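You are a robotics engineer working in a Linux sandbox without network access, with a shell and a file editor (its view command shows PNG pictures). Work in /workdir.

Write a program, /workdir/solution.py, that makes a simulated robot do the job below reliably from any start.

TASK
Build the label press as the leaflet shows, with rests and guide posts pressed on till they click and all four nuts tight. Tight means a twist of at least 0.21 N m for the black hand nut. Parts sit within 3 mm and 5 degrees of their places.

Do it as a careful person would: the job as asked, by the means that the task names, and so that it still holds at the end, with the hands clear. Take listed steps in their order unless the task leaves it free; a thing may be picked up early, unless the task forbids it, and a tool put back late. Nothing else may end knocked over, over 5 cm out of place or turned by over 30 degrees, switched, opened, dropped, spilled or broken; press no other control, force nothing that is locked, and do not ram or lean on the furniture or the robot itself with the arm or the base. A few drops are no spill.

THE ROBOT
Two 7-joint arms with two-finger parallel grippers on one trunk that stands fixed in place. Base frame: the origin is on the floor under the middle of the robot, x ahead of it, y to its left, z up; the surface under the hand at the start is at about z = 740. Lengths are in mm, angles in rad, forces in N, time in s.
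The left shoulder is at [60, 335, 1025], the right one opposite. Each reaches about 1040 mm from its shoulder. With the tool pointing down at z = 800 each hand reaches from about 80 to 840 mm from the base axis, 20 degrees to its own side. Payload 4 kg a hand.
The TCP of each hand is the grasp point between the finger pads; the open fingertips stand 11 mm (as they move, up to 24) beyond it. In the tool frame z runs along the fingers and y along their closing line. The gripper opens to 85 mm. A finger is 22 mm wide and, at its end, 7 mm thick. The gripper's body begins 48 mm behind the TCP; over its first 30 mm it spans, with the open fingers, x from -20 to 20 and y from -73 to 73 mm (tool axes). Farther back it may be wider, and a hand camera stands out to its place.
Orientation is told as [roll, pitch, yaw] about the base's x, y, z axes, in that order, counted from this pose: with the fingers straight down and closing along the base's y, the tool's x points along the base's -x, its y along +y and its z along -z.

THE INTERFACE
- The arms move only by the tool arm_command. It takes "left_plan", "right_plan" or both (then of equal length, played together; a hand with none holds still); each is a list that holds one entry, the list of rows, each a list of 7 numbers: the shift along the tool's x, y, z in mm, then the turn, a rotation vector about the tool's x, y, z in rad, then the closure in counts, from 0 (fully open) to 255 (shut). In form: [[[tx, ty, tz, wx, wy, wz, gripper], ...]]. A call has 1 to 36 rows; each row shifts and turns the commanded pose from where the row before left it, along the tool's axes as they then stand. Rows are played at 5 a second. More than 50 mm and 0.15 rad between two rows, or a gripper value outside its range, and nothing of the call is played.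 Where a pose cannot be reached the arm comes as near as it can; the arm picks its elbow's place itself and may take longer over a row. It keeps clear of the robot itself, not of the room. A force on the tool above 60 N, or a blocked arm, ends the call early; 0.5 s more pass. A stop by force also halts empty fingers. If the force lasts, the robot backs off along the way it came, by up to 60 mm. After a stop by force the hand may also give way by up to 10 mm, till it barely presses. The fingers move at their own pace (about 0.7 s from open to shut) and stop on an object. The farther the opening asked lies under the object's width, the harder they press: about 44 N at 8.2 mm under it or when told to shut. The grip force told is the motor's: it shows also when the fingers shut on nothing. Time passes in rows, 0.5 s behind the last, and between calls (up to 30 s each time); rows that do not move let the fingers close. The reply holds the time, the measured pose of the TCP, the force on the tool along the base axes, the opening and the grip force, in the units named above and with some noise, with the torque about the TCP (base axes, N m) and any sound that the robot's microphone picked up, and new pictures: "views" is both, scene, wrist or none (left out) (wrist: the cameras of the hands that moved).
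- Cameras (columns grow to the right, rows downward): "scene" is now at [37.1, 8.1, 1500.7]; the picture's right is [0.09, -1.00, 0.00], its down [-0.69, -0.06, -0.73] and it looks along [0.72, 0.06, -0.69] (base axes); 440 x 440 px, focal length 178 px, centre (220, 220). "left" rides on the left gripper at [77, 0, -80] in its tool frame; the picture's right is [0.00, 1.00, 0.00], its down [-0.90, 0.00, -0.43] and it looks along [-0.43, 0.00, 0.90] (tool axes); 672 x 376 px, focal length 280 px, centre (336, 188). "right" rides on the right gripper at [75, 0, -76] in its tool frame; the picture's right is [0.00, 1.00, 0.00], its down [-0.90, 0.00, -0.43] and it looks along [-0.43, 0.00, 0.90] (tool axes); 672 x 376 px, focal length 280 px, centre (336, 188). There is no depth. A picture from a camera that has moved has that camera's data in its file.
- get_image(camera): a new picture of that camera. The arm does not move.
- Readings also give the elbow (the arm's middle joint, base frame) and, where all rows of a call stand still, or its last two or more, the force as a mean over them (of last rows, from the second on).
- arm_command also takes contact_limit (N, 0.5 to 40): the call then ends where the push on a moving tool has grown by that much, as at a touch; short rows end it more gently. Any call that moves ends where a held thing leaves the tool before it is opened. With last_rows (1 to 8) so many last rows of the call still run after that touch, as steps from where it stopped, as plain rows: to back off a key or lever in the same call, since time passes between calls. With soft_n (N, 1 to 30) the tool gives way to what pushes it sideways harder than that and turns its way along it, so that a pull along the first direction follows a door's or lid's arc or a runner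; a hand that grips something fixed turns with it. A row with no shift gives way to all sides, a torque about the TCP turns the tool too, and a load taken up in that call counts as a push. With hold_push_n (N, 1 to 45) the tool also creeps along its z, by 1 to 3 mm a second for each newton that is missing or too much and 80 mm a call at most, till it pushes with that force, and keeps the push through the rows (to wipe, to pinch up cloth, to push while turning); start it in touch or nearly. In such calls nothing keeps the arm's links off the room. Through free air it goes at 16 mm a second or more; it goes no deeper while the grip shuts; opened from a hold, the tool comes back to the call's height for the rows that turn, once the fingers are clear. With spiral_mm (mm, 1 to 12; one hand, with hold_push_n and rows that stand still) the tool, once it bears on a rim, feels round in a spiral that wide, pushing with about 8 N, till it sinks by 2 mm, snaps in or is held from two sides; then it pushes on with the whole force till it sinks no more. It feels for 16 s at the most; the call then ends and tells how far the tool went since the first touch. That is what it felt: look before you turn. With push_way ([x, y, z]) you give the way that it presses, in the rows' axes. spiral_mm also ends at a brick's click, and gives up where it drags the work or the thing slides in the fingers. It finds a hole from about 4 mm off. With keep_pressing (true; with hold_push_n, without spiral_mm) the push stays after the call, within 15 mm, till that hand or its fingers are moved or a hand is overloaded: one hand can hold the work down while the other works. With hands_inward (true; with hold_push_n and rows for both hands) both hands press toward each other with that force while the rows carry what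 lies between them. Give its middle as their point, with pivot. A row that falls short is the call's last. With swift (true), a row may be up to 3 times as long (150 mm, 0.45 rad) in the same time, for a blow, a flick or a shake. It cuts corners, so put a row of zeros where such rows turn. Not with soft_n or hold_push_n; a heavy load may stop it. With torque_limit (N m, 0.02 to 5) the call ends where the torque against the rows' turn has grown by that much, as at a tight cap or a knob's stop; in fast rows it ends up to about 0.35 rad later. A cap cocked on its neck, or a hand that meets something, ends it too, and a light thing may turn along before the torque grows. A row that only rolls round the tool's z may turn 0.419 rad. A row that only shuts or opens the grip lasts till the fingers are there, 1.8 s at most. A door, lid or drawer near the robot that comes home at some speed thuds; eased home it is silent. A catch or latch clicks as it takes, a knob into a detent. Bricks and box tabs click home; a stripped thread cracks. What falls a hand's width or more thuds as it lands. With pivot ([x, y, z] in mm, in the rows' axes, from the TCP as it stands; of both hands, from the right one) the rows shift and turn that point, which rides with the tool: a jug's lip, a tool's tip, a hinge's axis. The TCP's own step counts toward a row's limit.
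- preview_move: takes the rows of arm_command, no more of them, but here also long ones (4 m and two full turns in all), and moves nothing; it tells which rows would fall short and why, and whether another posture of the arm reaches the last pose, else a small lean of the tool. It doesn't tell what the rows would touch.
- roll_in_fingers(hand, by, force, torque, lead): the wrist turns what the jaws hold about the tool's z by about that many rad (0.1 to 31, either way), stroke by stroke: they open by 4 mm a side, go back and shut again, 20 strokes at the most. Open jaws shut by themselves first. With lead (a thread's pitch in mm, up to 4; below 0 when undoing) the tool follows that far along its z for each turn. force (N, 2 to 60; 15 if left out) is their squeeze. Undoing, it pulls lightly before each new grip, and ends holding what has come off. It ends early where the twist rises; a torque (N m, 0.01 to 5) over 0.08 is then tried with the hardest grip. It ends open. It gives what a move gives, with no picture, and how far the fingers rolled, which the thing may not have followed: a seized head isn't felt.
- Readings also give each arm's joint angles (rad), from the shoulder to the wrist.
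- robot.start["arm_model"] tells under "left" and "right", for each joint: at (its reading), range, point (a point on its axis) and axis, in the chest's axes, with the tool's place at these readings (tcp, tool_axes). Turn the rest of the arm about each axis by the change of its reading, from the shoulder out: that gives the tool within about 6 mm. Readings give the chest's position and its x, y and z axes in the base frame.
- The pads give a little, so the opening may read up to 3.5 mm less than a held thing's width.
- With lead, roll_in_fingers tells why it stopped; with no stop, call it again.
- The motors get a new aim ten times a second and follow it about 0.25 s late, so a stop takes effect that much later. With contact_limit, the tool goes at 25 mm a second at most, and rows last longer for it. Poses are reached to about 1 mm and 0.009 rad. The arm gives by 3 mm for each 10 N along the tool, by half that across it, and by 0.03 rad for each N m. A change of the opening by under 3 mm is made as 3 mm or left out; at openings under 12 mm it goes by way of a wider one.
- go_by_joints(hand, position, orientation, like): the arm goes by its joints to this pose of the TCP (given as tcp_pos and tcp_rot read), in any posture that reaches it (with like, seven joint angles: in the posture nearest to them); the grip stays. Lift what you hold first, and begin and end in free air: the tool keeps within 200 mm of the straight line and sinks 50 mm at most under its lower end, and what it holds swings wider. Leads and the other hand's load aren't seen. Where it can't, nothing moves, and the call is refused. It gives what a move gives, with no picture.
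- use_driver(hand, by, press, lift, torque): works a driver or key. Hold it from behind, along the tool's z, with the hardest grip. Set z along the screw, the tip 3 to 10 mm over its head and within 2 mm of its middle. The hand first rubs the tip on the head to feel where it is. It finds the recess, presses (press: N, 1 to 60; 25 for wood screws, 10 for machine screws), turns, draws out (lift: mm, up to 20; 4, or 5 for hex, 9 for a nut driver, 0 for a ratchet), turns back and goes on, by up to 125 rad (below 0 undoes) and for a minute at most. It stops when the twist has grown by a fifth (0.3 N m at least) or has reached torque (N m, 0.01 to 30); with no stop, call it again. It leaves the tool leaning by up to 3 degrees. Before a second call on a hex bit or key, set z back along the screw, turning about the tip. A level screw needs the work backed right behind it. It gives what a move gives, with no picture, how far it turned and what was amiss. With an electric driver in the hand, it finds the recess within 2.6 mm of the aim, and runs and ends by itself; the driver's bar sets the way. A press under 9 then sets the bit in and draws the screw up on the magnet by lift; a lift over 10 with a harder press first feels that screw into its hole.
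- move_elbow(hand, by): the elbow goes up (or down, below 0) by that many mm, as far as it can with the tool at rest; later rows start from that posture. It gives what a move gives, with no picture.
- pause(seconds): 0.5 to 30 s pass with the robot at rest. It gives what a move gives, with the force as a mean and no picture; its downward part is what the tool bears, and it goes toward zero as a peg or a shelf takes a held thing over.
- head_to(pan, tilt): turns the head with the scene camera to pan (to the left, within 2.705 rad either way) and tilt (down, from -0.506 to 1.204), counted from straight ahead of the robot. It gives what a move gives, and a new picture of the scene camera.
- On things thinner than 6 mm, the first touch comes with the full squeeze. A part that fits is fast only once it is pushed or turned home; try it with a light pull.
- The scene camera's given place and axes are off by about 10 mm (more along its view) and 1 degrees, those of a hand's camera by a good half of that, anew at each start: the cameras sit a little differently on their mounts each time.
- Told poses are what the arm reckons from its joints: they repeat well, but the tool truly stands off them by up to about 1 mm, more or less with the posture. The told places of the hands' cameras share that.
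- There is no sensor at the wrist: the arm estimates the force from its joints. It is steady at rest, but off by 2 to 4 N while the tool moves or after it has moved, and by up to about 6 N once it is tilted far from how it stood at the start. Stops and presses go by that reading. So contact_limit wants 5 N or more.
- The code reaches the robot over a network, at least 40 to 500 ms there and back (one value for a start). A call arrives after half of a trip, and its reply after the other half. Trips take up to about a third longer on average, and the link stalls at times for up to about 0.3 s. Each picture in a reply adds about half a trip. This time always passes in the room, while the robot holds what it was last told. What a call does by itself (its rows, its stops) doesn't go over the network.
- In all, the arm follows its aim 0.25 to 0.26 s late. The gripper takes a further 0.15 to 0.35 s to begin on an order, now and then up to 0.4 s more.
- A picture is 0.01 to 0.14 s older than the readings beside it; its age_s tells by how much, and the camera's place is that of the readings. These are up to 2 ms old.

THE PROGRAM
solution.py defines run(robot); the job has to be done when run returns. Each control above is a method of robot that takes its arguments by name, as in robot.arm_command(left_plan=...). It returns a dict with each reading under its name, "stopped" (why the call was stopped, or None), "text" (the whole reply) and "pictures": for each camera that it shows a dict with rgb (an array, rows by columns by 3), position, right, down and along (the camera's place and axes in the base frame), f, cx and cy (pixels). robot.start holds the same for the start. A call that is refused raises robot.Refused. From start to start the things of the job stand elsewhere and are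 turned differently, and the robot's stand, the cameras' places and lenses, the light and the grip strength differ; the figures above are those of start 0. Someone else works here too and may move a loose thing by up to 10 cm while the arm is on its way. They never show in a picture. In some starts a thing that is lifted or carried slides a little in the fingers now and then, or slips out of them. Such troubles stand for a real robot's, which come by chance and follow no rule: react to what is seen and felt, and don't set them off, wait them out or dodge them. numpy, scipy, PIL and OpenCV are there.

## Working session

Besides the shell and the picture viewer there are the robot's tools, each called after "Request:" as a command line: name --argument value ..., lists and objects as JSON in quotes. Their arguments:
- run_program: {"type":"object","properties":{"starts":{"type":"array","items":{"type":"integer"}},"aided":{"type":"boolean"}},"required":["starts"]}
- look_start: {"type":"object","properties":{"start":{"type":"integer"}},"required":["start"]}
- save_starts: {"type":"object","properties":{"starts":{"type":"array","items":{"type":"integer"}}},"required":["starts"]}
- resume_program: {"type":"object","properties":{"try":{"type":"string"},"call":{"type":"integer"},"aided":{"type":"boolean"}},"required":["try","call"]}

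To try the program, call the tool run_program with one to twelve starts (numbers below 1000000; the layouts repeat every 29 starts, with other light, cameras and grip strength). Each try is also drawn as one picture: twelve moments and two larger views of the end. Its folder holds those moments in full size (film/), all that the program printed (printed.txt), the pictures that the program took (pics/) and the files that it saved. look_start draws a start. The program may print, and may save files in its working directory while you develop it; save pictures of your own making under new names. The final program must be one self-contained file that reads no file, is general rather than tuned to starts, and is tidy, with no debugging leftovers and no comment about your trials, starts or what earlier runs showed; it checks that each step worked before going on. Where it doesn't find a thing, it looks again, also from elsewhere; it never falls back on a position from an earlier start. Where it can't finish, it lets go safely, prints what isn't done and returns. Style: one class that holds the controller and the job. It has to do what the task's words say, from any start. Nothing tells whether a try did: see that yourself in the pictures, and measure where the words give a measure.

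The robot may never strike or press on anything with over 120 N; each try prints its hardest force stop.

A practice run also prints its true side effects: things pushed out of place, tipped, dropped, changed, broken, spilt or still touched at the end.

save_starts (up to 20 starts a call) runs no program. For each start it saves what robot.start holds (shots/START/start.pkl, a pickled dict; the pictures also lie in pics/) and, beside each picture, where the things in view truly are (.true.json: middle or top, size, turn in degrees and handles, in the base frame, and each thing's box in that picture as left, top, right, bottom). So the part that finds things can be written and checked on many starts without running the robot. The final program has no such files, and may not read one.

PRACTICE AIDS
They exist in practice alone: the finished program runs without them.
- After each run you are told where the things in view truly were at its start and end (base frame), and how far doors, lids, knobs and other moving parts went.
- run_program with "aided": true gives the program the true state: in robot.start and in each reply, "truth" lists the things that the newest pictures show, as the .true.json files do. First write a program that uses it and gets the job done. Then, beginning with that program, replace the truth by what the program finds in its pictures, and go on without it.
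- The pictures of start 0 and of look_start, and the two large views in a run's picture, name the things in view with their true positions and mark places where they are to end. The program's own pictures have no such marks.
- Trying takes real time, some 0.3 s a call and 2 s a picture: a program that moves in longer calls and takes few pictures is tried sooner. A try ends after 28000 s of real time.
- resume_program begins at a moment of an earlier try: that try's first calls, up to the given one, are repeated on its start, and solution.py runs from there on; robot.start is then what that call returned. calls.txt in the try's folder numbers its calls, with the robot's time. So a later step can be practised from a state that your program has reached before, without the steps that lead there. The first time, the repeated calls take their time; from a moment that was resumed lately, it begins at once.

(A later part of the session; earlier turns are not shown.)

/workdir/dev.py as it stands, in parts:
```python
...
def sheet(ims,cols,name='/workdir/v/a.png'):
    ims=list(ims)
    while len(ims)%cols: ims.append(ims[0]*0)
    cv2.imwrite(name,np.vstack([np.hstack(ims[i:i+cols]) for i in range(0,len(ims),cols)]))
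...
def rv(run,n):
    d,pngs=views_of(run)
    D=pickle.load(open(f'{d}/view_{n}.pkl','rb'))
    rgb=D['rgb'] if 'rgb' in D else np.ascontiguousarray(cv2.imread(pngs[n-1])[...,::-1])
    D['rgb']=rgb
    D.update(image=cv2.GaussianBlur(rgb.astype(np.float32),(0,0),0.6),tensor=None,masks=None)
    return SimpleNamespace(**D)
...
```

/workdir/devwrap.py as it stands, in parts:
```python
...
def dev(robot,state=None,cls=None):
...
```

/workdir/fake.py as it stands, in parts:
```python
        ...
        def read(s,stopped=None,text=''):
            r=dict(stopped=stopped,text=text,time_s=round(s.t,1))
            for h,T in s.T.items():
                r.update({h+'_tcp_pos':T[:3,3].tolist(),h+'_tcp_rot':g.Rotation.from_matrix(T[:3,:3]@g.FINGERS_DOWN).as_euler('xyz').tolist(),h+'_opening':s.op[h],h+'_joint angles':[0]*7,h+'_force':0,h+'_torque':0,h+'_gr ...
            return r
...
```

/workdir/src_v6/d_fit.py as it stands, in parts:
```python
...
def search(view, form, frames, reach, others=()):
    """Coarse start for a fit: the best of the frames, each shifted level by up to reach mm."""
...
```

Request:
run_program --starts '[2,11,20,27]' --aided true

```text
start 2: the program ran to its end; ended at 16 s after 4 calls; force stops 0; side effects: none; picture: runs/034_start2/film.png
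truly, at the start (base frame, mm): press board middle [773.0, 13.0, 776.0], turned -99.0 degrees; white platen middle [625.0, 247.0, 745.0], turned -88.0 degrees; hinge bar middle [848.0, -317.0, 759.0], turned -94.0 degrees; printing screen middle [796.0, 305.0, 750.0], turned -98.0 degrees; brass strip middle [563.0, -3.0, 745.0], turned -106.0 degrees; blue bearing block middle [723.0, -197.0, 750.0], turned -109.0 degrees; yellow bearing top middle [765.0, -323.0, 747.0], turned -109.0 degrees; blue bearing block middle [753.0, -258.0, 750.0], turned -70.0 degrees; yellow bearing top middle [745.0, -415.0, 747.0], turned -95.0 degrees; red rubber rest middle [651.0, 356.0, 746.0], turned -100.0 degrees; red rubber rest middle [591.0, 419.0, 746.0], turned -55.0 degrees; white guide post middle [597.0, 157.0, 755.0], turned -126.0 degrees; white guide post middle [602.0, -107.0, 755.0], turned -101.0 degrees; black hand nut middle [611.0, -178.0, 748.0], turned -93.0 degrees; black hand nut middle [666.0, -252.0, 748.0], turned -106.0 degrees; black hand nut middle [633.0, -325.0, 748.0], turned -69.0 degrees
truly, at the end (base frame, mm): press board middle [773.0, 13.0, 776.0], turned -99.0 degrees; white platen middle [625.0, 247.0, 745.0], turned -88.0 degrees; hinge bar middle [848.0, -317.0, 759.0], turned -94.0 degrees; printing screen middle [796.0, 305.0, 750.0], turned -98.0 degrees; brass strip middle [563.0, -3.0, 745.0], turned -106.0 degrees; blue bearing block middle [723.0, -197.0, 750.0], turned -109.0 degrees; yellow bearing top middle [765.0, -323.0, 747.0], turned -109.0 degrees; blue bearing block middle [753.0, -258.0, 750.0], turned -70.0 degrees; yellow bearing top middle [745.0, -415.0, 747.0], turned -95.0 degrees; black hand nut middle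 [611.0, -178.0, 748.0], turned -93.0 degrees; black hand nut middle [666.0, -252.0, 748.0], turned -106.0 degrees; black hand nut middle [633.0, -325.0, 748.0], turned -69.0 degrees; black hand nut middle [560.0, -356.0, 748.0], turned -55.0 degrees; leaflet middle [1042.0, -96.0, 873.0], turned -93.0 degrees

start 11: the program ran to its end; ended at 15 s after 4 calls; force stops 0; side effects: none; picture: runs/034_start11/film.png
truly, at the start (base frame, mm): press board middle [769.0, 0.0, 776.0], turned -86.0 degrees; white platen middle [595.0, 249.0, 745.0], turned -65.0 degrees; hinge bar middle [855.0, -322.0, 759.0], turned -92.0 degrees; printing screen middle [785.0, 339.0, 750.0], turned -79.0 degrees; brass strip middle [545.0, -34.0, 745.0], turned -89.0 degrees; blue bearing block middle [731.0, -208.0, 750.0], turned -67.0 degrees; yellow bearing top middle [721.0, -331.0, 747.0], turned -89.0 degrees; blue bearing block middle [761.0, -271.0, 750.0], turned -70.0 degrees; yellow bearing top middle [760.0, -421.0, 747.0], turned -101.0 degrees; red rubber rest middle [562.0, 366.0, 746.0], turned -106.0 degrees; red rubber rest middle [575.0, 421.0, 746.0], turned -105.0 degrees; white guide post middle [609.0, 75.0, 755.0], turned -82.0 degrees; white guide post middle [566.0, -137.0, 755.0], turned -108.0 degrees; black hand nut middle [654.0, -216.0, 748.0], turned -84.0 degrees; black hand nut middle [602.0, -244.0, 748.0], turned -107.0 degrees; black hand nut middle [593.0, -345.0, 748.0], turned -91.0 degrees
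truly, at the end (base frame, mm): press board middle [769.0, 0.0, 776.0], turned -86.0 degrees; white platen middle [595.0, 249.0, 745.0], turned -65.0 degrees; hinge bar middle [855.0, -322.0, 759.0], turned -92.0 degrees; printing screen middle [785.0, 339.0, 750.0], turned -79.0 degrees; brass strip middle [545.0, -34.0, 745.0], turned -89.0 degrees; blue bearing block middle [731.0, -208.0, 750.0], turned -67.0 degrees; yellow bearing top middle [721.0, -331.0, 747.0], turned -89.0 degrees; blue bearing block middle [761.0, -271.0, 750.0], turned -70.0 degrees; yellow bearing top middle [760.0, -421.0, 747.0], turned -101.0 degrees; white guide post middle [566.0, -137.0, 755.0], turned -108.0 degrees; black hand nut middle [654.0, -216.0, 748.0], turned -84.0 degrees; black hand nut middle [602.0, -244.0, 748.0], turned -107.0 degrees; black hand nut middle [593.0, -345.0, 748.0], turned -91.0 degrees; black hand nut middle [616.0, -408.0, 748.0], turned -84.0 degrees; leaflet middle [1079.0, -30.0, 873.0], turned -94.0 degrees

start 20: the program ran to its end; ended at 16 s after 4 calls; force stops 0; side effects: none; picture: runs/034_start20/film.png
truly, at the start (base frame, mm): press board middle [792.0, 20.0, 776.0], turned -88.0 degrees; white platen middle [596.0, 222.0, 745.0], turned -69.0 degrees; hinge bar middle [853.0, -273.0, 759.0], turned -96.0 degrees; printing screen middle [795.0, 318.0, 750.0], turned -73.0 degrees; brass strip middle [547.0, 19.0, 745.0], turned -88.0 degrees; blue bearing block middle [747.0, -178.0, 750.0], turned -70.0 degrees; yellow bearing top middle [720.0, -322.0, 747.0], turned -106.0 degrees; blue bearing block middle [756.0, -244.0, 750.0], turned -98.0 degrees; yellow bearing top middle [743.0, -382.0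, 747.0], turned -94.0 degrees; red rubber rest middle [584.0, 311.0, 746.0], turned -66.0 degrees; red rubber rest middle [628.0, 379.0, 746.0], turned -125.0 degrees; white guide post middle [570.0, 137.0, 755.0], turned -77.0 degrees; white guide post middle [630.0, -5.0, 755.0], turned -63.0 degrees; black hand nut middle [645.0, -170.0, 748.0], turned -79.0 degrees; black hand nut middle [628.0, -259.0, 748.0], turned -90.0 degrees; black hand nut middle [560.0, -301.0, 748.0], turned -111.0 degrees
truly, at the end (base frame, mm): press board middle [792.0, 20.0, 776.0], turned -88.0 degrees; white platen middle [596.0, 222.0, 745.0], turned -69.0 degrees; hinge bar middle [853.0, -273.0, 759.0], turned -96.0 degrees; printing screen middle [795.0, 318.0, 750.0], turned -73.0 degrees; brass strip middle [547.0, 19.0, 745.0], turned -88.0 degrees; blue bearing block middle [747.0, -178.0, 750.0], turned -70.0 degrees; yellow bearing top middle [720.0, -322.0, 747.0], turned -106.0 degrees; blue bearing block middle [756.0, -244.0, 750.0], turned -98.0 degrees; yellow bearing top middle [743.0, -382.0, 747.0], turned -94.0 degrees; black hand nut middle [645.0, -170.0, 748.0], turned -79.0 degrees; black hand nut middle [628.0, -259.0, 748.0], turned -90.0 degrees; black hand nut middle [560.0, -301.0, 748.0], turned -111.0 degrees; black hand nut middle [584.0, -375.0, 748.0], turned -62.0 degrees; leaflet middle [1086.0, -26.0, 873.0], turned -82.0 degrees

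start 27: the program ran to its end; ended at 20 s after 4 calls; force stops 0; side effects: none; picture: runs/034_start27/film.png
truly, at the start (base frame, mm): press board middle [799.0, 24.0, 776.0], turned -92.0 degrees; white platen middle [580.0, 227.0, 745.0], turned -77.0 degrees; hinge bar middle [885.0, -329.0, 759.0], turned -95.0 degrees; printing screen middle [780.0, 322.0, 750.0], turned -95.0 degrees; brass strip middle [569.0, 6.0, 745.0], turned -103.0 degrees; blue bearing block middle [771.0, -151.0, 750.0], turned -97.0 degrees; yellow bearing top middle [767.0, -315.0, 747.0], turned -113.0 degrees; blue bearing block middle [753.0, -233.0, 750.0], turned -59.0 degrees; yellow bearing top middle [719.0, -371.0, 747.0], turned -103.0 degrees; red rubber rest middle [644.0, 251.0, 746.0], turned -98.0 degrees; red rubber rest middle [611.0, 419.0, 746.0], turned -68.0 degrees; white guide post middle [635.0, 27.0, 755.0], turned -107.0 degrees; white guide post middle [690.0, -244.0, 755.0], turned -123.0 degrees; black hand nut middle [566.0, -189.0, 748.0], turned -99.0 degrees; black hand nut middle [682.0, -169.0, 748.0], turned -87.0 degrees; black hand nut middle [618.0, -211.0, 748.0], turned -77.0 degrees
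truly, at the end (base frame, mm): press board middle [799.0, 24.0, 776.0], turned -92.0 degrees; white platen middle [580.0, 227.0, 745.0], turned -77.0 degrees; hinge bar middle [885.0, -329.0, 759.0], turned -95.0 degrees; printing screen middle [780.0, 322.0, 750.0], turned -95.0 degrees; brass strip middle [569.0, 6.0, 745.0], turned -103.0 degrees; blue bearing block middle [771.0, -151.0, 750.0], turned -97.0 degrees; yellow bearing top middle [767.0, -315.0, 747.0], turned -113.0 degrees; blue bearing block middle [753.0, -233.0, 750.0], turned -59.0 degrees; yellow bearing top middle [719.0, -371.0, 747.0], turned -103.0 degrees; white guide post middle [690.0, -244.0, 755.0], turned -123.0 degrees; black hand nut middle [566.0, -189.0, 748.0], turned -99.0 degrees; black hand nut middle [682.0, -169.0, 748.0], turned -87.0 degrees; black hand nut middle [618.0, -211.0, 748.0], turned -77.0 degrees; black hand nut middle [684.0, -301.0, 748.0], turned -103.0 degrees; leaflet middle [1071.0, 39.0, 873.0], turned -84.0 degrees
```

```bash
cd /workdir && python3 - <<'E'
exec(open('/workdir/dev.py').read())
sheet([cv2.resize(np.ascontiguousarray(rv(f'034_start{s}',1).rgb[:,60:612,::-1]),None,fx=1.5,fy=1.5,interpolation=cv2.INTER_CUBIC) for s in (2,11,20,27)],2)
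E
```

```text
(no output)
```

View /workdir/v/a.png

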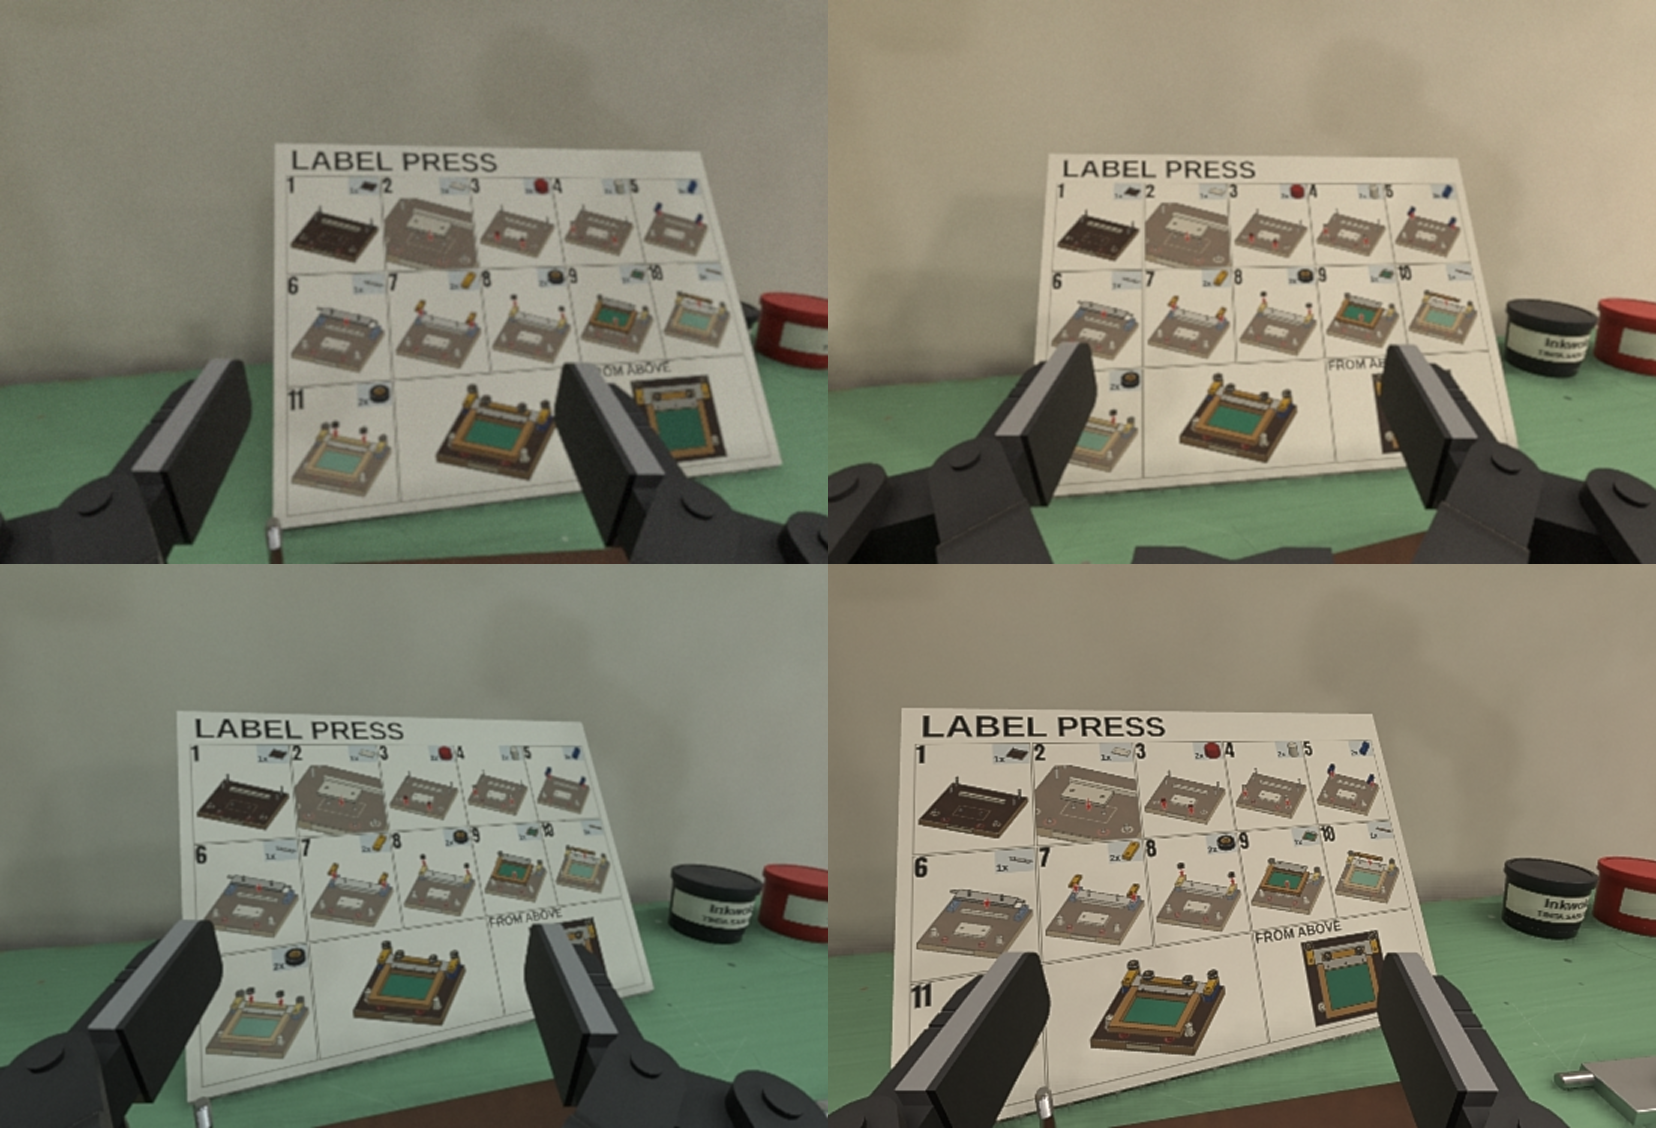

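```bash
cd /workdir && grep -h "^put_down" runs/033*/log.txt | sed 's/<[^|]*| [^ ]* [^ ]* \([^>]*\)>.*/\1/' | awk '{$NF=int($NF+0.5*($NF>0?1:-1))}1' | grep -v "nut\|post\|rest" | sort | uniq -c; python3 - <<'E'
import glob,re,collections
C=collections.defaultdict(list)
for f in sorted(glob.glob('/workdir/runs/033*/log.txt')):
    L=open(f).read().split('\n')
    for i,l in enumerate(L):
        if l.startswith('pick '): name=l[5:l.index('<')].strip(); hd=int(re.search(r'hd (\S+)',l)[1]); w=re.search(r' w (\S+)',l)[1]; hand=l.split('> ')[1][0]
        if l.startswith('put_on') and name.split()[-1] in('platen','top','block','strip'):
            h2=int([re.search(r' hd (\S+)',x)[1] for x in L[i-3:i] if ' hd ' in x][-1]); C[name].append(f'{hand}{w}:{hd}>{h2}')
for n,x in C.items(): print(n,*x)
E
```

```text
      1 put_down blue bearing block -90
      1 put_down brass strip -170
      3 put_down brass strip -180
      8 put_down brass strip 0
      1 put_down brass strip 180
white platen r56:79>90 l56:-77>-90 r56:79>90 l56:-80>-86 l56:-80>-79 r56:92>82 r56:82>94 r56:69>83 r56:94>87 l56:-90>-86 r56:84>91 l56:70>-89
blue bearing block r22:7>0 r22:3>0 l66:-60>-91 r66:0>90 r22:14>0 r22:-11>1 r22:6>-1 r22:2>-1 r22:9>0 r22:7>0 r22:20>1 r22:-19>0 r22:-12>1 r22:-25>1 r22:1>1 r22:-7>1 r22:21>0 r22:-10>0 r22:16>0 r22:-9>0 r22:16>1 r22:16>1 r22:2>0 r22:-7>0
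yellow bearing top r22:-11>-1 r66:-68>91 r22:-13>0 r66:66>90 r22:7>3 r22:4>2 r22:-10>0 r66:-83>90 r22:6>-1 r66:71>90 r22:-5>1 r66:71>91 r22:-5>1 r66:60>91 r22:-3>1 r66:-62>90 r22:5>1 r66:-64>91 r22:2>0 r66:-75>90 r22:6>1 r66:-82>91 r22:-2>1 r66:-61>91
brass strip l19:-81>-90 l19:-90>-90 l19:90>-90 r19:90>89 r19:90>90 r19:90>90 r19:90>90 r19:90>91 r19:90>90 r19:90>90 r19:90>90 r19:90>90
```

```bash
cd /workdir && ls && cat build.sh && wc -l src/* && cat src/f_arm*
```

```text
b2.txt
body.txt
body_roll.txt
build.sh
cal0L.npy
dev.py
devwrap.py
e1.py
e2.py
e3.py
ev.py
fake.py
fix0.pkl
fix7.pkl
geo.py
lg.sh
lib0.py
lib1.py
m1.py
m10.py
m11.py
m12.py
m13.py
m14.py
m15.py
m16.py
m17.py
m18.py
m19.py
m2.py
m20.py
m21.py
m22.py
m23.py
m24.py
m25.py
m26.py
m27.py
m28.py
m29.py
m3.py
m30.py
m31.py
m32.py
m33.py
m34.py
m35.py
m36.py
m4.py
m40.py
m41.py
m42.py
m43.py
m44.py
m45.py
m46.py
m47.py
m48.py
m5.py
m6.py
m7.py
m8.py
m9.pkl
m9.py
mk.sh
mkres.py
mont.py
pics
runs
shots
sm.sh
solution.py
src
src_v1
src_v2
src_v3
src_v4
src_v5
src_v6
start0
t1.py
t_leaf.py
t_res.py
t_slip.py
tab.py
tr.py
v
#!/bin/bash
cd /workdir; cat src/a_geom.py src/b_shapes.py src/c_parts.py src/d_fit.py src/e_find.py src/f_arm.py src/g_ctl.py $(ls src/h_*.py 2>/dev/null) "$@" > solution.py; python3 -c "import ast;ast.parse(open('/workdir/solution.py').read())"
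   82 src/a_geom.py
  197 src/b_shapes.py
  113 src/c_parts.py
  172 src/d_fit.py
  268 src/e_find.py
  147 src/f_arm.py
  119 src/g_ctl.py
  153 src/h_1_look.py
  232 src/h_2_hands.py
  291 src/h_3_job.py
 1774 total
# ---------------------------------------------------------------- reach and ways

SIDE = {"left": 1, "right": -1}
WRIST = 309.5                        # from the TCP back to the wrist's centre
REACH = 718.0                        # from the shoulder to the wrist's centre, at most
FOLDED = 275.0                       # and at least
LEAN = rad(25)                       # at this lean the hand's camera looks straight down
LEANS = (LEAN, rad(35), rad(12))
QUARTER_TURNS = rad([(-25, 65), (65, -25)])
HOVER = 75.0
CLEARANCE = 14.0
SAG = 12.0                           # by how much a carried part may droop in the fingers


def heading_of(tool):
    return np.arctan2(tool[0, 1], -tool[1, 1])


def from_shoulder(hand, point):
    return point - np.array([60, 335 * SIDE[hand], 1025])


def bearing(hand, point):
    x, y, _ = from_shoulder(hand, point)
    return np.arctan2(y, x)


def stretch(hand, tool):
    """How far the wrist stands from the shoulder; infinite beyond the last joint's range."""
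    wrist = carry(tool, (0, 0, -WRIST))
    twisted = abs(heading_of(tool) - bearing(hand, wrist)) > rad(150)
    return np.inf if twisted else norm(from_shoulder(hand, wrist))


def within_reach(hand, tool, reach=REACH):
    """The tool pose, drawn level toward the shoulder as far as is needed."""
    arm = from_shoulder(hand, carry(tool, (0, 0, -WRIST)))
    share = np.sqrt(reach ** 2 - arm[2] ** 2) / norm(arm[:2])
    return shifted(tool, arm * (1, 1, 0) * min(0, share - 1))


def between(start, goal, share):
    """A tool pose on the way from start to goal; the heading never passes the back."""
    a, b = heading_of(start), heading_of(goal)
    first, last = flat(0, 0, 0, -a) @ start, flat(0, 0, 0, -b) @ goal
    turned = first @ pose(turn=share * turn_of(inverse(first) @ last))
    turned = flat(0, 0, 0, a + share * (b - a)) @ turned
    return pose((start + share * (goal - start))[:3, 3], turned[:3, :3])


def way(start, goal, step):
    """Tool poses, one for each row, at most step mm apart; quick ways begin and end slowly."""
    turn = sum(norm(turn_of(inverse(between(start, goal, s)) @ between(start, goal, s + 0.25)))
               for s in (0, 0.25, 0.5, 0.75))
    count = int(np.ceil(max(norm((goal - start)[:3, 3]) / step, turn / 0.13) - 1e-3))
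    sizes = np.ones(count) if step < 10 or count == 0 else np.array([0.4, *np.ones(count), 0.3])
    return [between(start, goal, share) for share in np.cumsum(sizes) / max(sizes.sum(), 1)]


def skimming(tools, load, things):
    """The tool poses, each at the height where the load's points pass clear over the things."""
    ground = cv2.dilate(height_map(things), np.ones((9, 9)))
    ground[ground > TABLE] += SAG
    heights = np.array([tool[2, 3] + CLEARANCE + depths_in(ground, carry(tool, load)).max()
                        for tool in tools])
    rows_apart = np.abs(np.subtract.outer(*[np.arange(len(tools))] * 2))
    heights = (heights - 24 * np.maximum(rows_apart - 1, 0)).max(1)
    return [raised(tool, height - tool[2, 3]) for tool, height in zip(tools, heights)]


# ---------------------------------------------------------------- grips

def closure_for(opening):
    return float(np.interp(opening, (0, 18.4, 35.2, 52.4, 68.3, 85), (255, 200, 150, 100, 50, 0)))


def grip_pose(grip, lean):
    """The tool's pose in a part's frame."""
    x, y, z, heading, width = grip
    tool = tool_pose((0, 0, 0), heading, lean)
    behind = np.interp(lean, (0, rad(20)), (11, 4))
    corner = carry(flat(x, y, z, heading), (-behind, 0, 0))
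    return shifted(tool, corner - carry(tool, (-11, 0, fingertip(width))))


def level_grips(form, frame, lean, new_lean):
    """Grips with a level closing line across a part that lies in any way: the tool's pose, the
    width, and how far off the middle it is. The fingers stay over the part's underside, also
    when they have swung to the new lean, and their pads cover the places they close on."""
    is_round, axes = form.period == ROUND, frame[:3, :3].T
    points = carry(frame, surface_of(form if is_round else body_of(form)))
    if is_round and abs(axes[2, 2]) > 0.99:
        headings = np.arange(-4, 5) * rad(30)
    else:
        axes = [axes[2], np.cross(axes[2], (0, 0, 1))] if is_round else axes
        headings = [np.arctan2(sign * x, -sign * y) for x, y, z in axes for sign in (-1, 1)
                    if abs(z) < np.hypot(x, y)]
    for heading, aside in product(headings, (0, -0.15, 0.15, -0.3, 0.3)):
        level = flat(*carry(frame, middle_of(form)), heading)
        local = carry(inverse(level), points)
        off, width = aside * np.ptp(local[:, 0]), np.ptp(local[:, 1])
        if width > 70:
            continue
        local = local[np.abs(local[:, 0] - off) < 11]
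        centre, tip = (local.min(0) + local.max(0)) / 2, fingertip(width)
        tool = tool_pose(carry(level, (off, *centre[1:])), heading, lean) @ pose((0, 0, 5 - tip))
        for each in (new_lean, lean):
            up = tool[:3, :3] @ tool_pose(centre, heading, each)[2, :3]
            corners = carry(tool, [(-11, 0, tip), (11, 0, tip)])
            tool = shifted(tool, up * max(0, (points @ up).min() + 2 - (corners @ up).min()))
        x, y, z = carry(inverse(tool) @ level, local).T
        bites = [np.minimum(11 - np.abs(x), tip - z)[side > side.max() - 0.5].max()
                 for side in (y, -y)]
        if (min(bites) if is_round else max(bites)) > 2.5:
            yield tool, width, abs(aside)


def awkwardness(hand, tool, opening, obstacles):
    """The cost of a tool pose: infinite out of reach or too close to the obstacle points."""
    close, far = sorted(stretch(hand, raised(tool, by)) for by in (0, 40))
    if close < FOLDED or far > REACH or lowest(hand_shape(round(opening)), tool) < TABLE + 0.5:
        return np.inf
    camera_high = tilt_of(tool) > rad(139) and tool[2, 0] > -0.1
    within = 55 + opening / 2 if camera_high else 320
    near = obstacles[np.square(obstacles - tool[:3, 3]).sum(1) < within ** 2]
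    room = distance_to(hand_shape(round(opening)), tool, near)
    return (np.inf if room < 1 else 3 * max(0, 8 - room) + 0.2 * max(0, far - 690)
            + 4 * abs(heading_of(tool) - bearing(hand, tool[:3, 3])))


def best_turn(hand, form, frame, tool_in_part, opening, obstacles):
    """Of the turns that leave a part the same, the best for this hand: (cost, turn)."""
    turns = [flat(0, 0, 0, turn) for turn in np.arange(0, 2 * np.pi - 0.01, form.period)]
    costs = [awkwardness(hand, frame @ turn @ tool_in_part, opening, obstacles) for turn in turns]
    return min(costs), turns[np.argmin(costs)]


def cheapest(plans):
    return min((plan for plan in plans if plan and plan.cost < np.inf),
               key=lambda plan: plan.cost, default=None)


def camera_pose(picture):
    axes = np.array([picture["right"], picture["down"], picture["along"]]).T
    return pose(picture["position"], Rotation.from_matrix(axes).as_matrix())
```

```bash
cd /workdir && cat src/h_2_hands*
```

```text
    # ------------------------------------------------------------ picking up and setting down
    # A plan has the part, the hand, the width gripped, the opening to come with, and the tool's
    # pose in the part's frame; once the part is taken, held is the part's pose in the tool's.

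    def obstacles(self, form, frame, but=None):
        """The points around a part's pose that the hand might meet."""
        points = points_of(self.things(but))
        points = points[points[:, 2] > lowest(form, frame) + 2]
        return points[norm(points - frame[:3, 3]) < 320]

    def variety(self):
        """A random cost that lets other grips have their turn after some have missed."""
        return 15 * self.misses * self.chance.random()

    def plan(self, part, goal, leans=LEANS):
        """The best plan to bring an upright part to the goal, or None."""
        form, plans = part.form, []
        here, there = (self.obstacles(form, frame, part) for frame in (part.frame, goal))
        for hand, grip, lean in product(SIDE, form.grips, leans):
            tool, width = grip_pose(grip, lean), grip[4]
            drop, goal_turn = best_turn(hand, form, goal, tool, width + 8, there)
            for gap in (16, 9) if drop < np.inf else ():
                pick, turn = best_turn(hand, form, part.frame, tool, width + gap, here)
                plans.append(SimpleNamespace(
                    cost=(pick + drop + 16 - gap + 8 * abs(lean - leans[0]) + 0.03 * width
                          + self.variety()),
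                    part=part, hand=hand, width=width, opening=width + gap, tool=turn @ tool,
                    goal_turn=goal_turn @ inverse(turn)))
        return cheapest(plans)

    def pick(self, plan):
        """Looks at the part from above and takes it; tells whether the hand now holds it."""
        hand, part, before = plan.hand, plan.part, plan.part.frame
        for height in np.arange(HOVER, 200, 25):
            lookout = raised(before @ plan.tool, height)
            edges = carry(inverse(lookout @ self.mount[hand]) @ before, part.form.edges[:, :3])
            if (np.abs(edges[:, :2]) < edges[:, 2:] * (1.05, 0.55)).all():
                break
        self.go_over(hand, lookout)
        self.take_in(self.look(hand), part)
        return (not self.missing() and alike(before, part.frame, 12, 0.3)
                and awkwardness(hand, part.frame @ plan.tool, plan.opening,
                                self.obstacles(part.form, part.frame, part)) < np.inf
                and self.grasp(plan))

    def come_down(self, hand, tool, opening):
        """Brings the open fingers down round something; tells whether they got there."""
        self.aim[hand], self.closure[hand] = self.tool(hand), closure_for(opening)
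        return not self.move(hand, raised(tool, 40)) and self.touch(hand, tool, 10, 4) < 3

    def grasp(self, plan):
        hand, part = plan.hand, plan.part
        if self.come_down(hand, part.frame @ plan.tool, plan.opening):
            self.set_jaws(hand, 0)
            if self.grips(plan):
                plan.held = inverse(self.tool(hand)) @ part.frame
                plan.held[1, 3] = inverse(plan.tool)[1, 3]           # the fingers centre it
                self.held, part.frame, self.misses = plan, None, 0
                return True
        self.misses += 1
        self.let_go(hand, plan.opening)
        self.lose(part, part.frame)
        return False

    def grips(self, plan):
        return 0.7 * plan.width < self.opening(plan.hand) < plan.width + 4

    def let_go(self, hand, opening, height=HOVER):
        self.held = None
        self.set_jaws(hand, opening)
        self.move(hand, raised(self.aim[hand], height))

    def bring(self, plan, frame):
        """Carries the held part to a pose, just high enough to pass over everything."""
        hand = plan.hand
        start, goal = self.aim[hand], frame @ inverse(plan.held)
        load = points_of([(plan.part.form, plan.held), (hand_shape(round(plan.width)), np.eye(4))])
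        across = skimming([within_reach(hand, tool) for tool in (start, *way(start, goal, 24))],
                          load, self.things(but=plan.part))
        tools = way(start, across[0], 20) + across[1:] + way(across[-1], goal, 20) + [goal]
        stopped = self.play({hand: [within_reach(hand, tool) for tool in tools]})
        if stopped == SHORT:
            self.settle(hand)
        if stopped:
            raise RuntimeError(f"the {plan.part.form.name} could not be carried to its place")

    def put_down(self, plan, spot):
        """Sets the held part down on the table."""
        self.bring(plan, raised(spot, CLEARANCE))
        self.take_in(self.look(plan.hand))
        left = self.touch(plan.hand, raised(spot, -4) @ inverse(plan.held), 8, 2) - 4
        self.let_go(plan.hand, plan.opening)
        plan.part.frame = spot
        if abs(left) > 3 or tilt_of(spot) > 0.1:
            self.lose(plan.part, spot)

    def free_spots(self, part, near, stances, keep_clear=(), room=35):
        """Poses on the table with room around them for a part, the nearest first."""
        things = self.things(but=part) + list(keep_clear)
        places = [(x, y) for x in range(560, 860, 25) for y in range(-500, 501, 25)]
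        for place, stance in product(sorted(places, key=lambda at: norm(at - near[:2])), stances):
            spot = pose((*place, 0), stance[:3, :3])
            spot = raised(spot, TABLE - lowest(part.form, spot))
            points = carry(spot, surface_of(part.form)[::5])
            if points[:, 0].min() > self.edge + 35 and all(
                    distance_to(*thing, points) > room for thing in things):
                yield spot

    def set_aside(self, part, near, keep_clear=(), suits=None):
        """Moves a loose part to the nearest spot that suits; tells whether there is one."""
        stances = [flat(0, 0, 0, yaw) for yaw in np.arange(0, part.form.period - 0.01, QUARTER)]
        for spot in islice(self.free_spots(part, near, stances, keep_clear), 300):
            plan = (suits is None or suits(spot)) and self.plan(part, spot)
            if plan:
                if self.pick(plan):
                    self.put_down(plan, spot @ plan.goal_turn)
                return True
        return False

    def take(self, form, goal, leans):
        """Picks up a part of this kind that can be brought to the goal; gives the plan.
        One that no hand can bring there directly is first set down within reach."""
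        def suits(spot):
            return self.plan(SimpleNamespace(form=form, frame=spot), goal, leans)

        for _ in range(8):
            self.account_for_parts()
            parts = sorted(self.loose(form), key=lambda part: norm((part.frame - goal)[:2, 3]))
            parts = [part for part in parts if lowest(form, part.frame) > TABLE + 5] or parts
            plan = cheapest(self.plan(part, goal, leans) for part in parts)
            if plan and self.pick(plan):
                return plan
            if not plan and not any(self.set_aside(part, goal[:3, 3], (), suits) for part in parts):
                self.stand_up(parts[0])
        raise RuntimeError(f"a {form.name} could not be picked up")

    # ------------------------------------------------------------ parts that have fallen

    def turning_grips(self, part, frame, lean, new_lean):
        """Plans to take a part at one lean that make it more upright at another, if it differs."""
        form, here = part.form, self.obstacles(part.form, frame, part)
        for hand, gap, (tool, width, aside) in product(
                SIDE, (14, 8), level_grips(form, frame, lean, new_lean)):
            held = inverse(tool) @ frame
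            stance = tool_pose((0, 0, 0), 0, new_lean) @ held
            useful = lean == new_lean or stance[2, 2] > frame[2, 2] + 0.5
            cost = awkwardness(hand, tool, width + gap, here) if useful else np.inf
            if cost < np.inf:
                height = carry(stance, middle_of(form))[2] - lowest(form, stance)
                yield SimpleNamespace(
                    cost=cost - gap + 30 * aside + height + self.variety(),
                    part=part, hand=hand, width=width, opening=width + gap, tool=inverse(held),
                    stances=[flat(0, 0, 0, rad(turn)) @ stance for turn in (0, -80, 80)])

    def plan_turn(self, part, lean, new_lean):
        """The best plan to take a part at one lean and set it down at another, or None.
        A spot is preferred at which the part is upright or can be turned further."""
        def promising(spot):
            spot = levelled(part.form, spot)
            return tilt_of(spot) < 0.05 or any(
                any(self.turning_grips(part, spot, *leans)) for leans in QUARTER_TURNS)

        for plan in sorted(self.turning_grips(part, part.frame, lean, new_lean),
                           key=lambda plan: plan.cost):
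            near = np.array([610, 335 * SIDE[plan.hand]])
            spots = [spot for spot in islice(self.free_spots(part, near, plan.stances, room=50), 30)
                     if awkwardness(plan.hand, spot @ plan.tool, plan.opening,
                                    self.obstacles(part.form, spot, part)) < np.inf]
            if spots:
                plan.spot = next(filter(promising, spots), spots[0])
                return plan
        return None

    def stand_up(self, part):
        """Gives a part a quarter turn toward upright. If it leans or lies too awkwardly for
        that, just lays it down in the open, or else takes a neighbour out of the way."""
        plan = None
        if alike(part.frame, levelled(part.form, part.frame), 1, 0.01):
            plan = cheapest(self.plan_turn(part, *leans) for leans in QUARTER_TURNS)
        plan = plan or cheapest(self.plan_turn(part, lean, lean) for lean in (*LEANS, rad(50), 0))
        if not plan:
            return self.make_room(part)
        self.go_over(plan.hand, raised(part.frame @ plan.tool, HOVER))
        if self.grasp(plan):
            self.put_down(plan, plan.spot)
            self.lose(part, plan.spot)
            if plan.width < 12 and abs(plan.spot[2, 2]) < 0.5:
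                self.lay_flat(plan)
        self.settle(plan.hand)

    def lay_flat(self, plan):
        """Nudges a thin part that has been set down on its edge over onto its face."""
        hand, tool = plan.hand, plan.spot @ plan.tool
        top = carry(plan.spot, surface_of(plan.part.form))[:, 2].max()
        tool = raised(tool, top - 6 - lowest(hand_shape(round(plan.opening)), tool))
        away = tool[:3, 1] * np.sign(tool[:2, 1] @ (1, 0.5 * SIDE[hand]))
        self.move(hand, tool, shifted(tool, away * (15 + (top - TABLE) / 2)), contact_limit=15)
        self.let_go(hand, plan.opening)

    def make_room(self, part):
        """Sets aside the nearest of the loose parts that stand close to this one, or else
        slides the board away from it."""
        def gap(form, frame):
            return distance_to(form, frame, points_of([(part.form, part.frame)]))

        for other in sorted(self.loose(), key=lambda other: gap(other.form, other.frame)):
            if (other is not part and gap(other.form, other.frame) < 30
                    and tilt_of(other.frame) < 0.05 and self.set_aside(other, other.frame[:3, 3])):
                return
        goals = [shifted(self.board, (x, y, 0)) for x, y in product((0, -45, 45), repeat=2)]
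        goals = [goal for goal in goals if 92 < goal[0, 3] - self.edge < 320
                 and not any(other is part for other in self.in_the_way(goal))]
        if goals and gap(BOARD, self.board) < 25 and lowest(part.form, part.frame) < TABLE + 5:
            self.clear_or_slide(goals)
            self.lose(part, part.frame)
            return
        self.lose(part, part.frame)
        raise RuntimeError(f"a {part.form.name} lies where it cannot be gripped")

    def account_for_parts(self):
        """Finds the parts that are missing and stands up those that have fallen over."""
        for _ in range(len(self.parts) + 8):
            toppled = [part for part in self.loose()
                       if tilt_of(part.frame) > (0.05 if part.form.tumbles else 0.6)]
            if self.missing():
                self.find(self.missing()[0])
            elif toppled:
                self.stand_up(toppled[0])
            else:
                return
        raise RuntimeError("a part keeps falling over")
```

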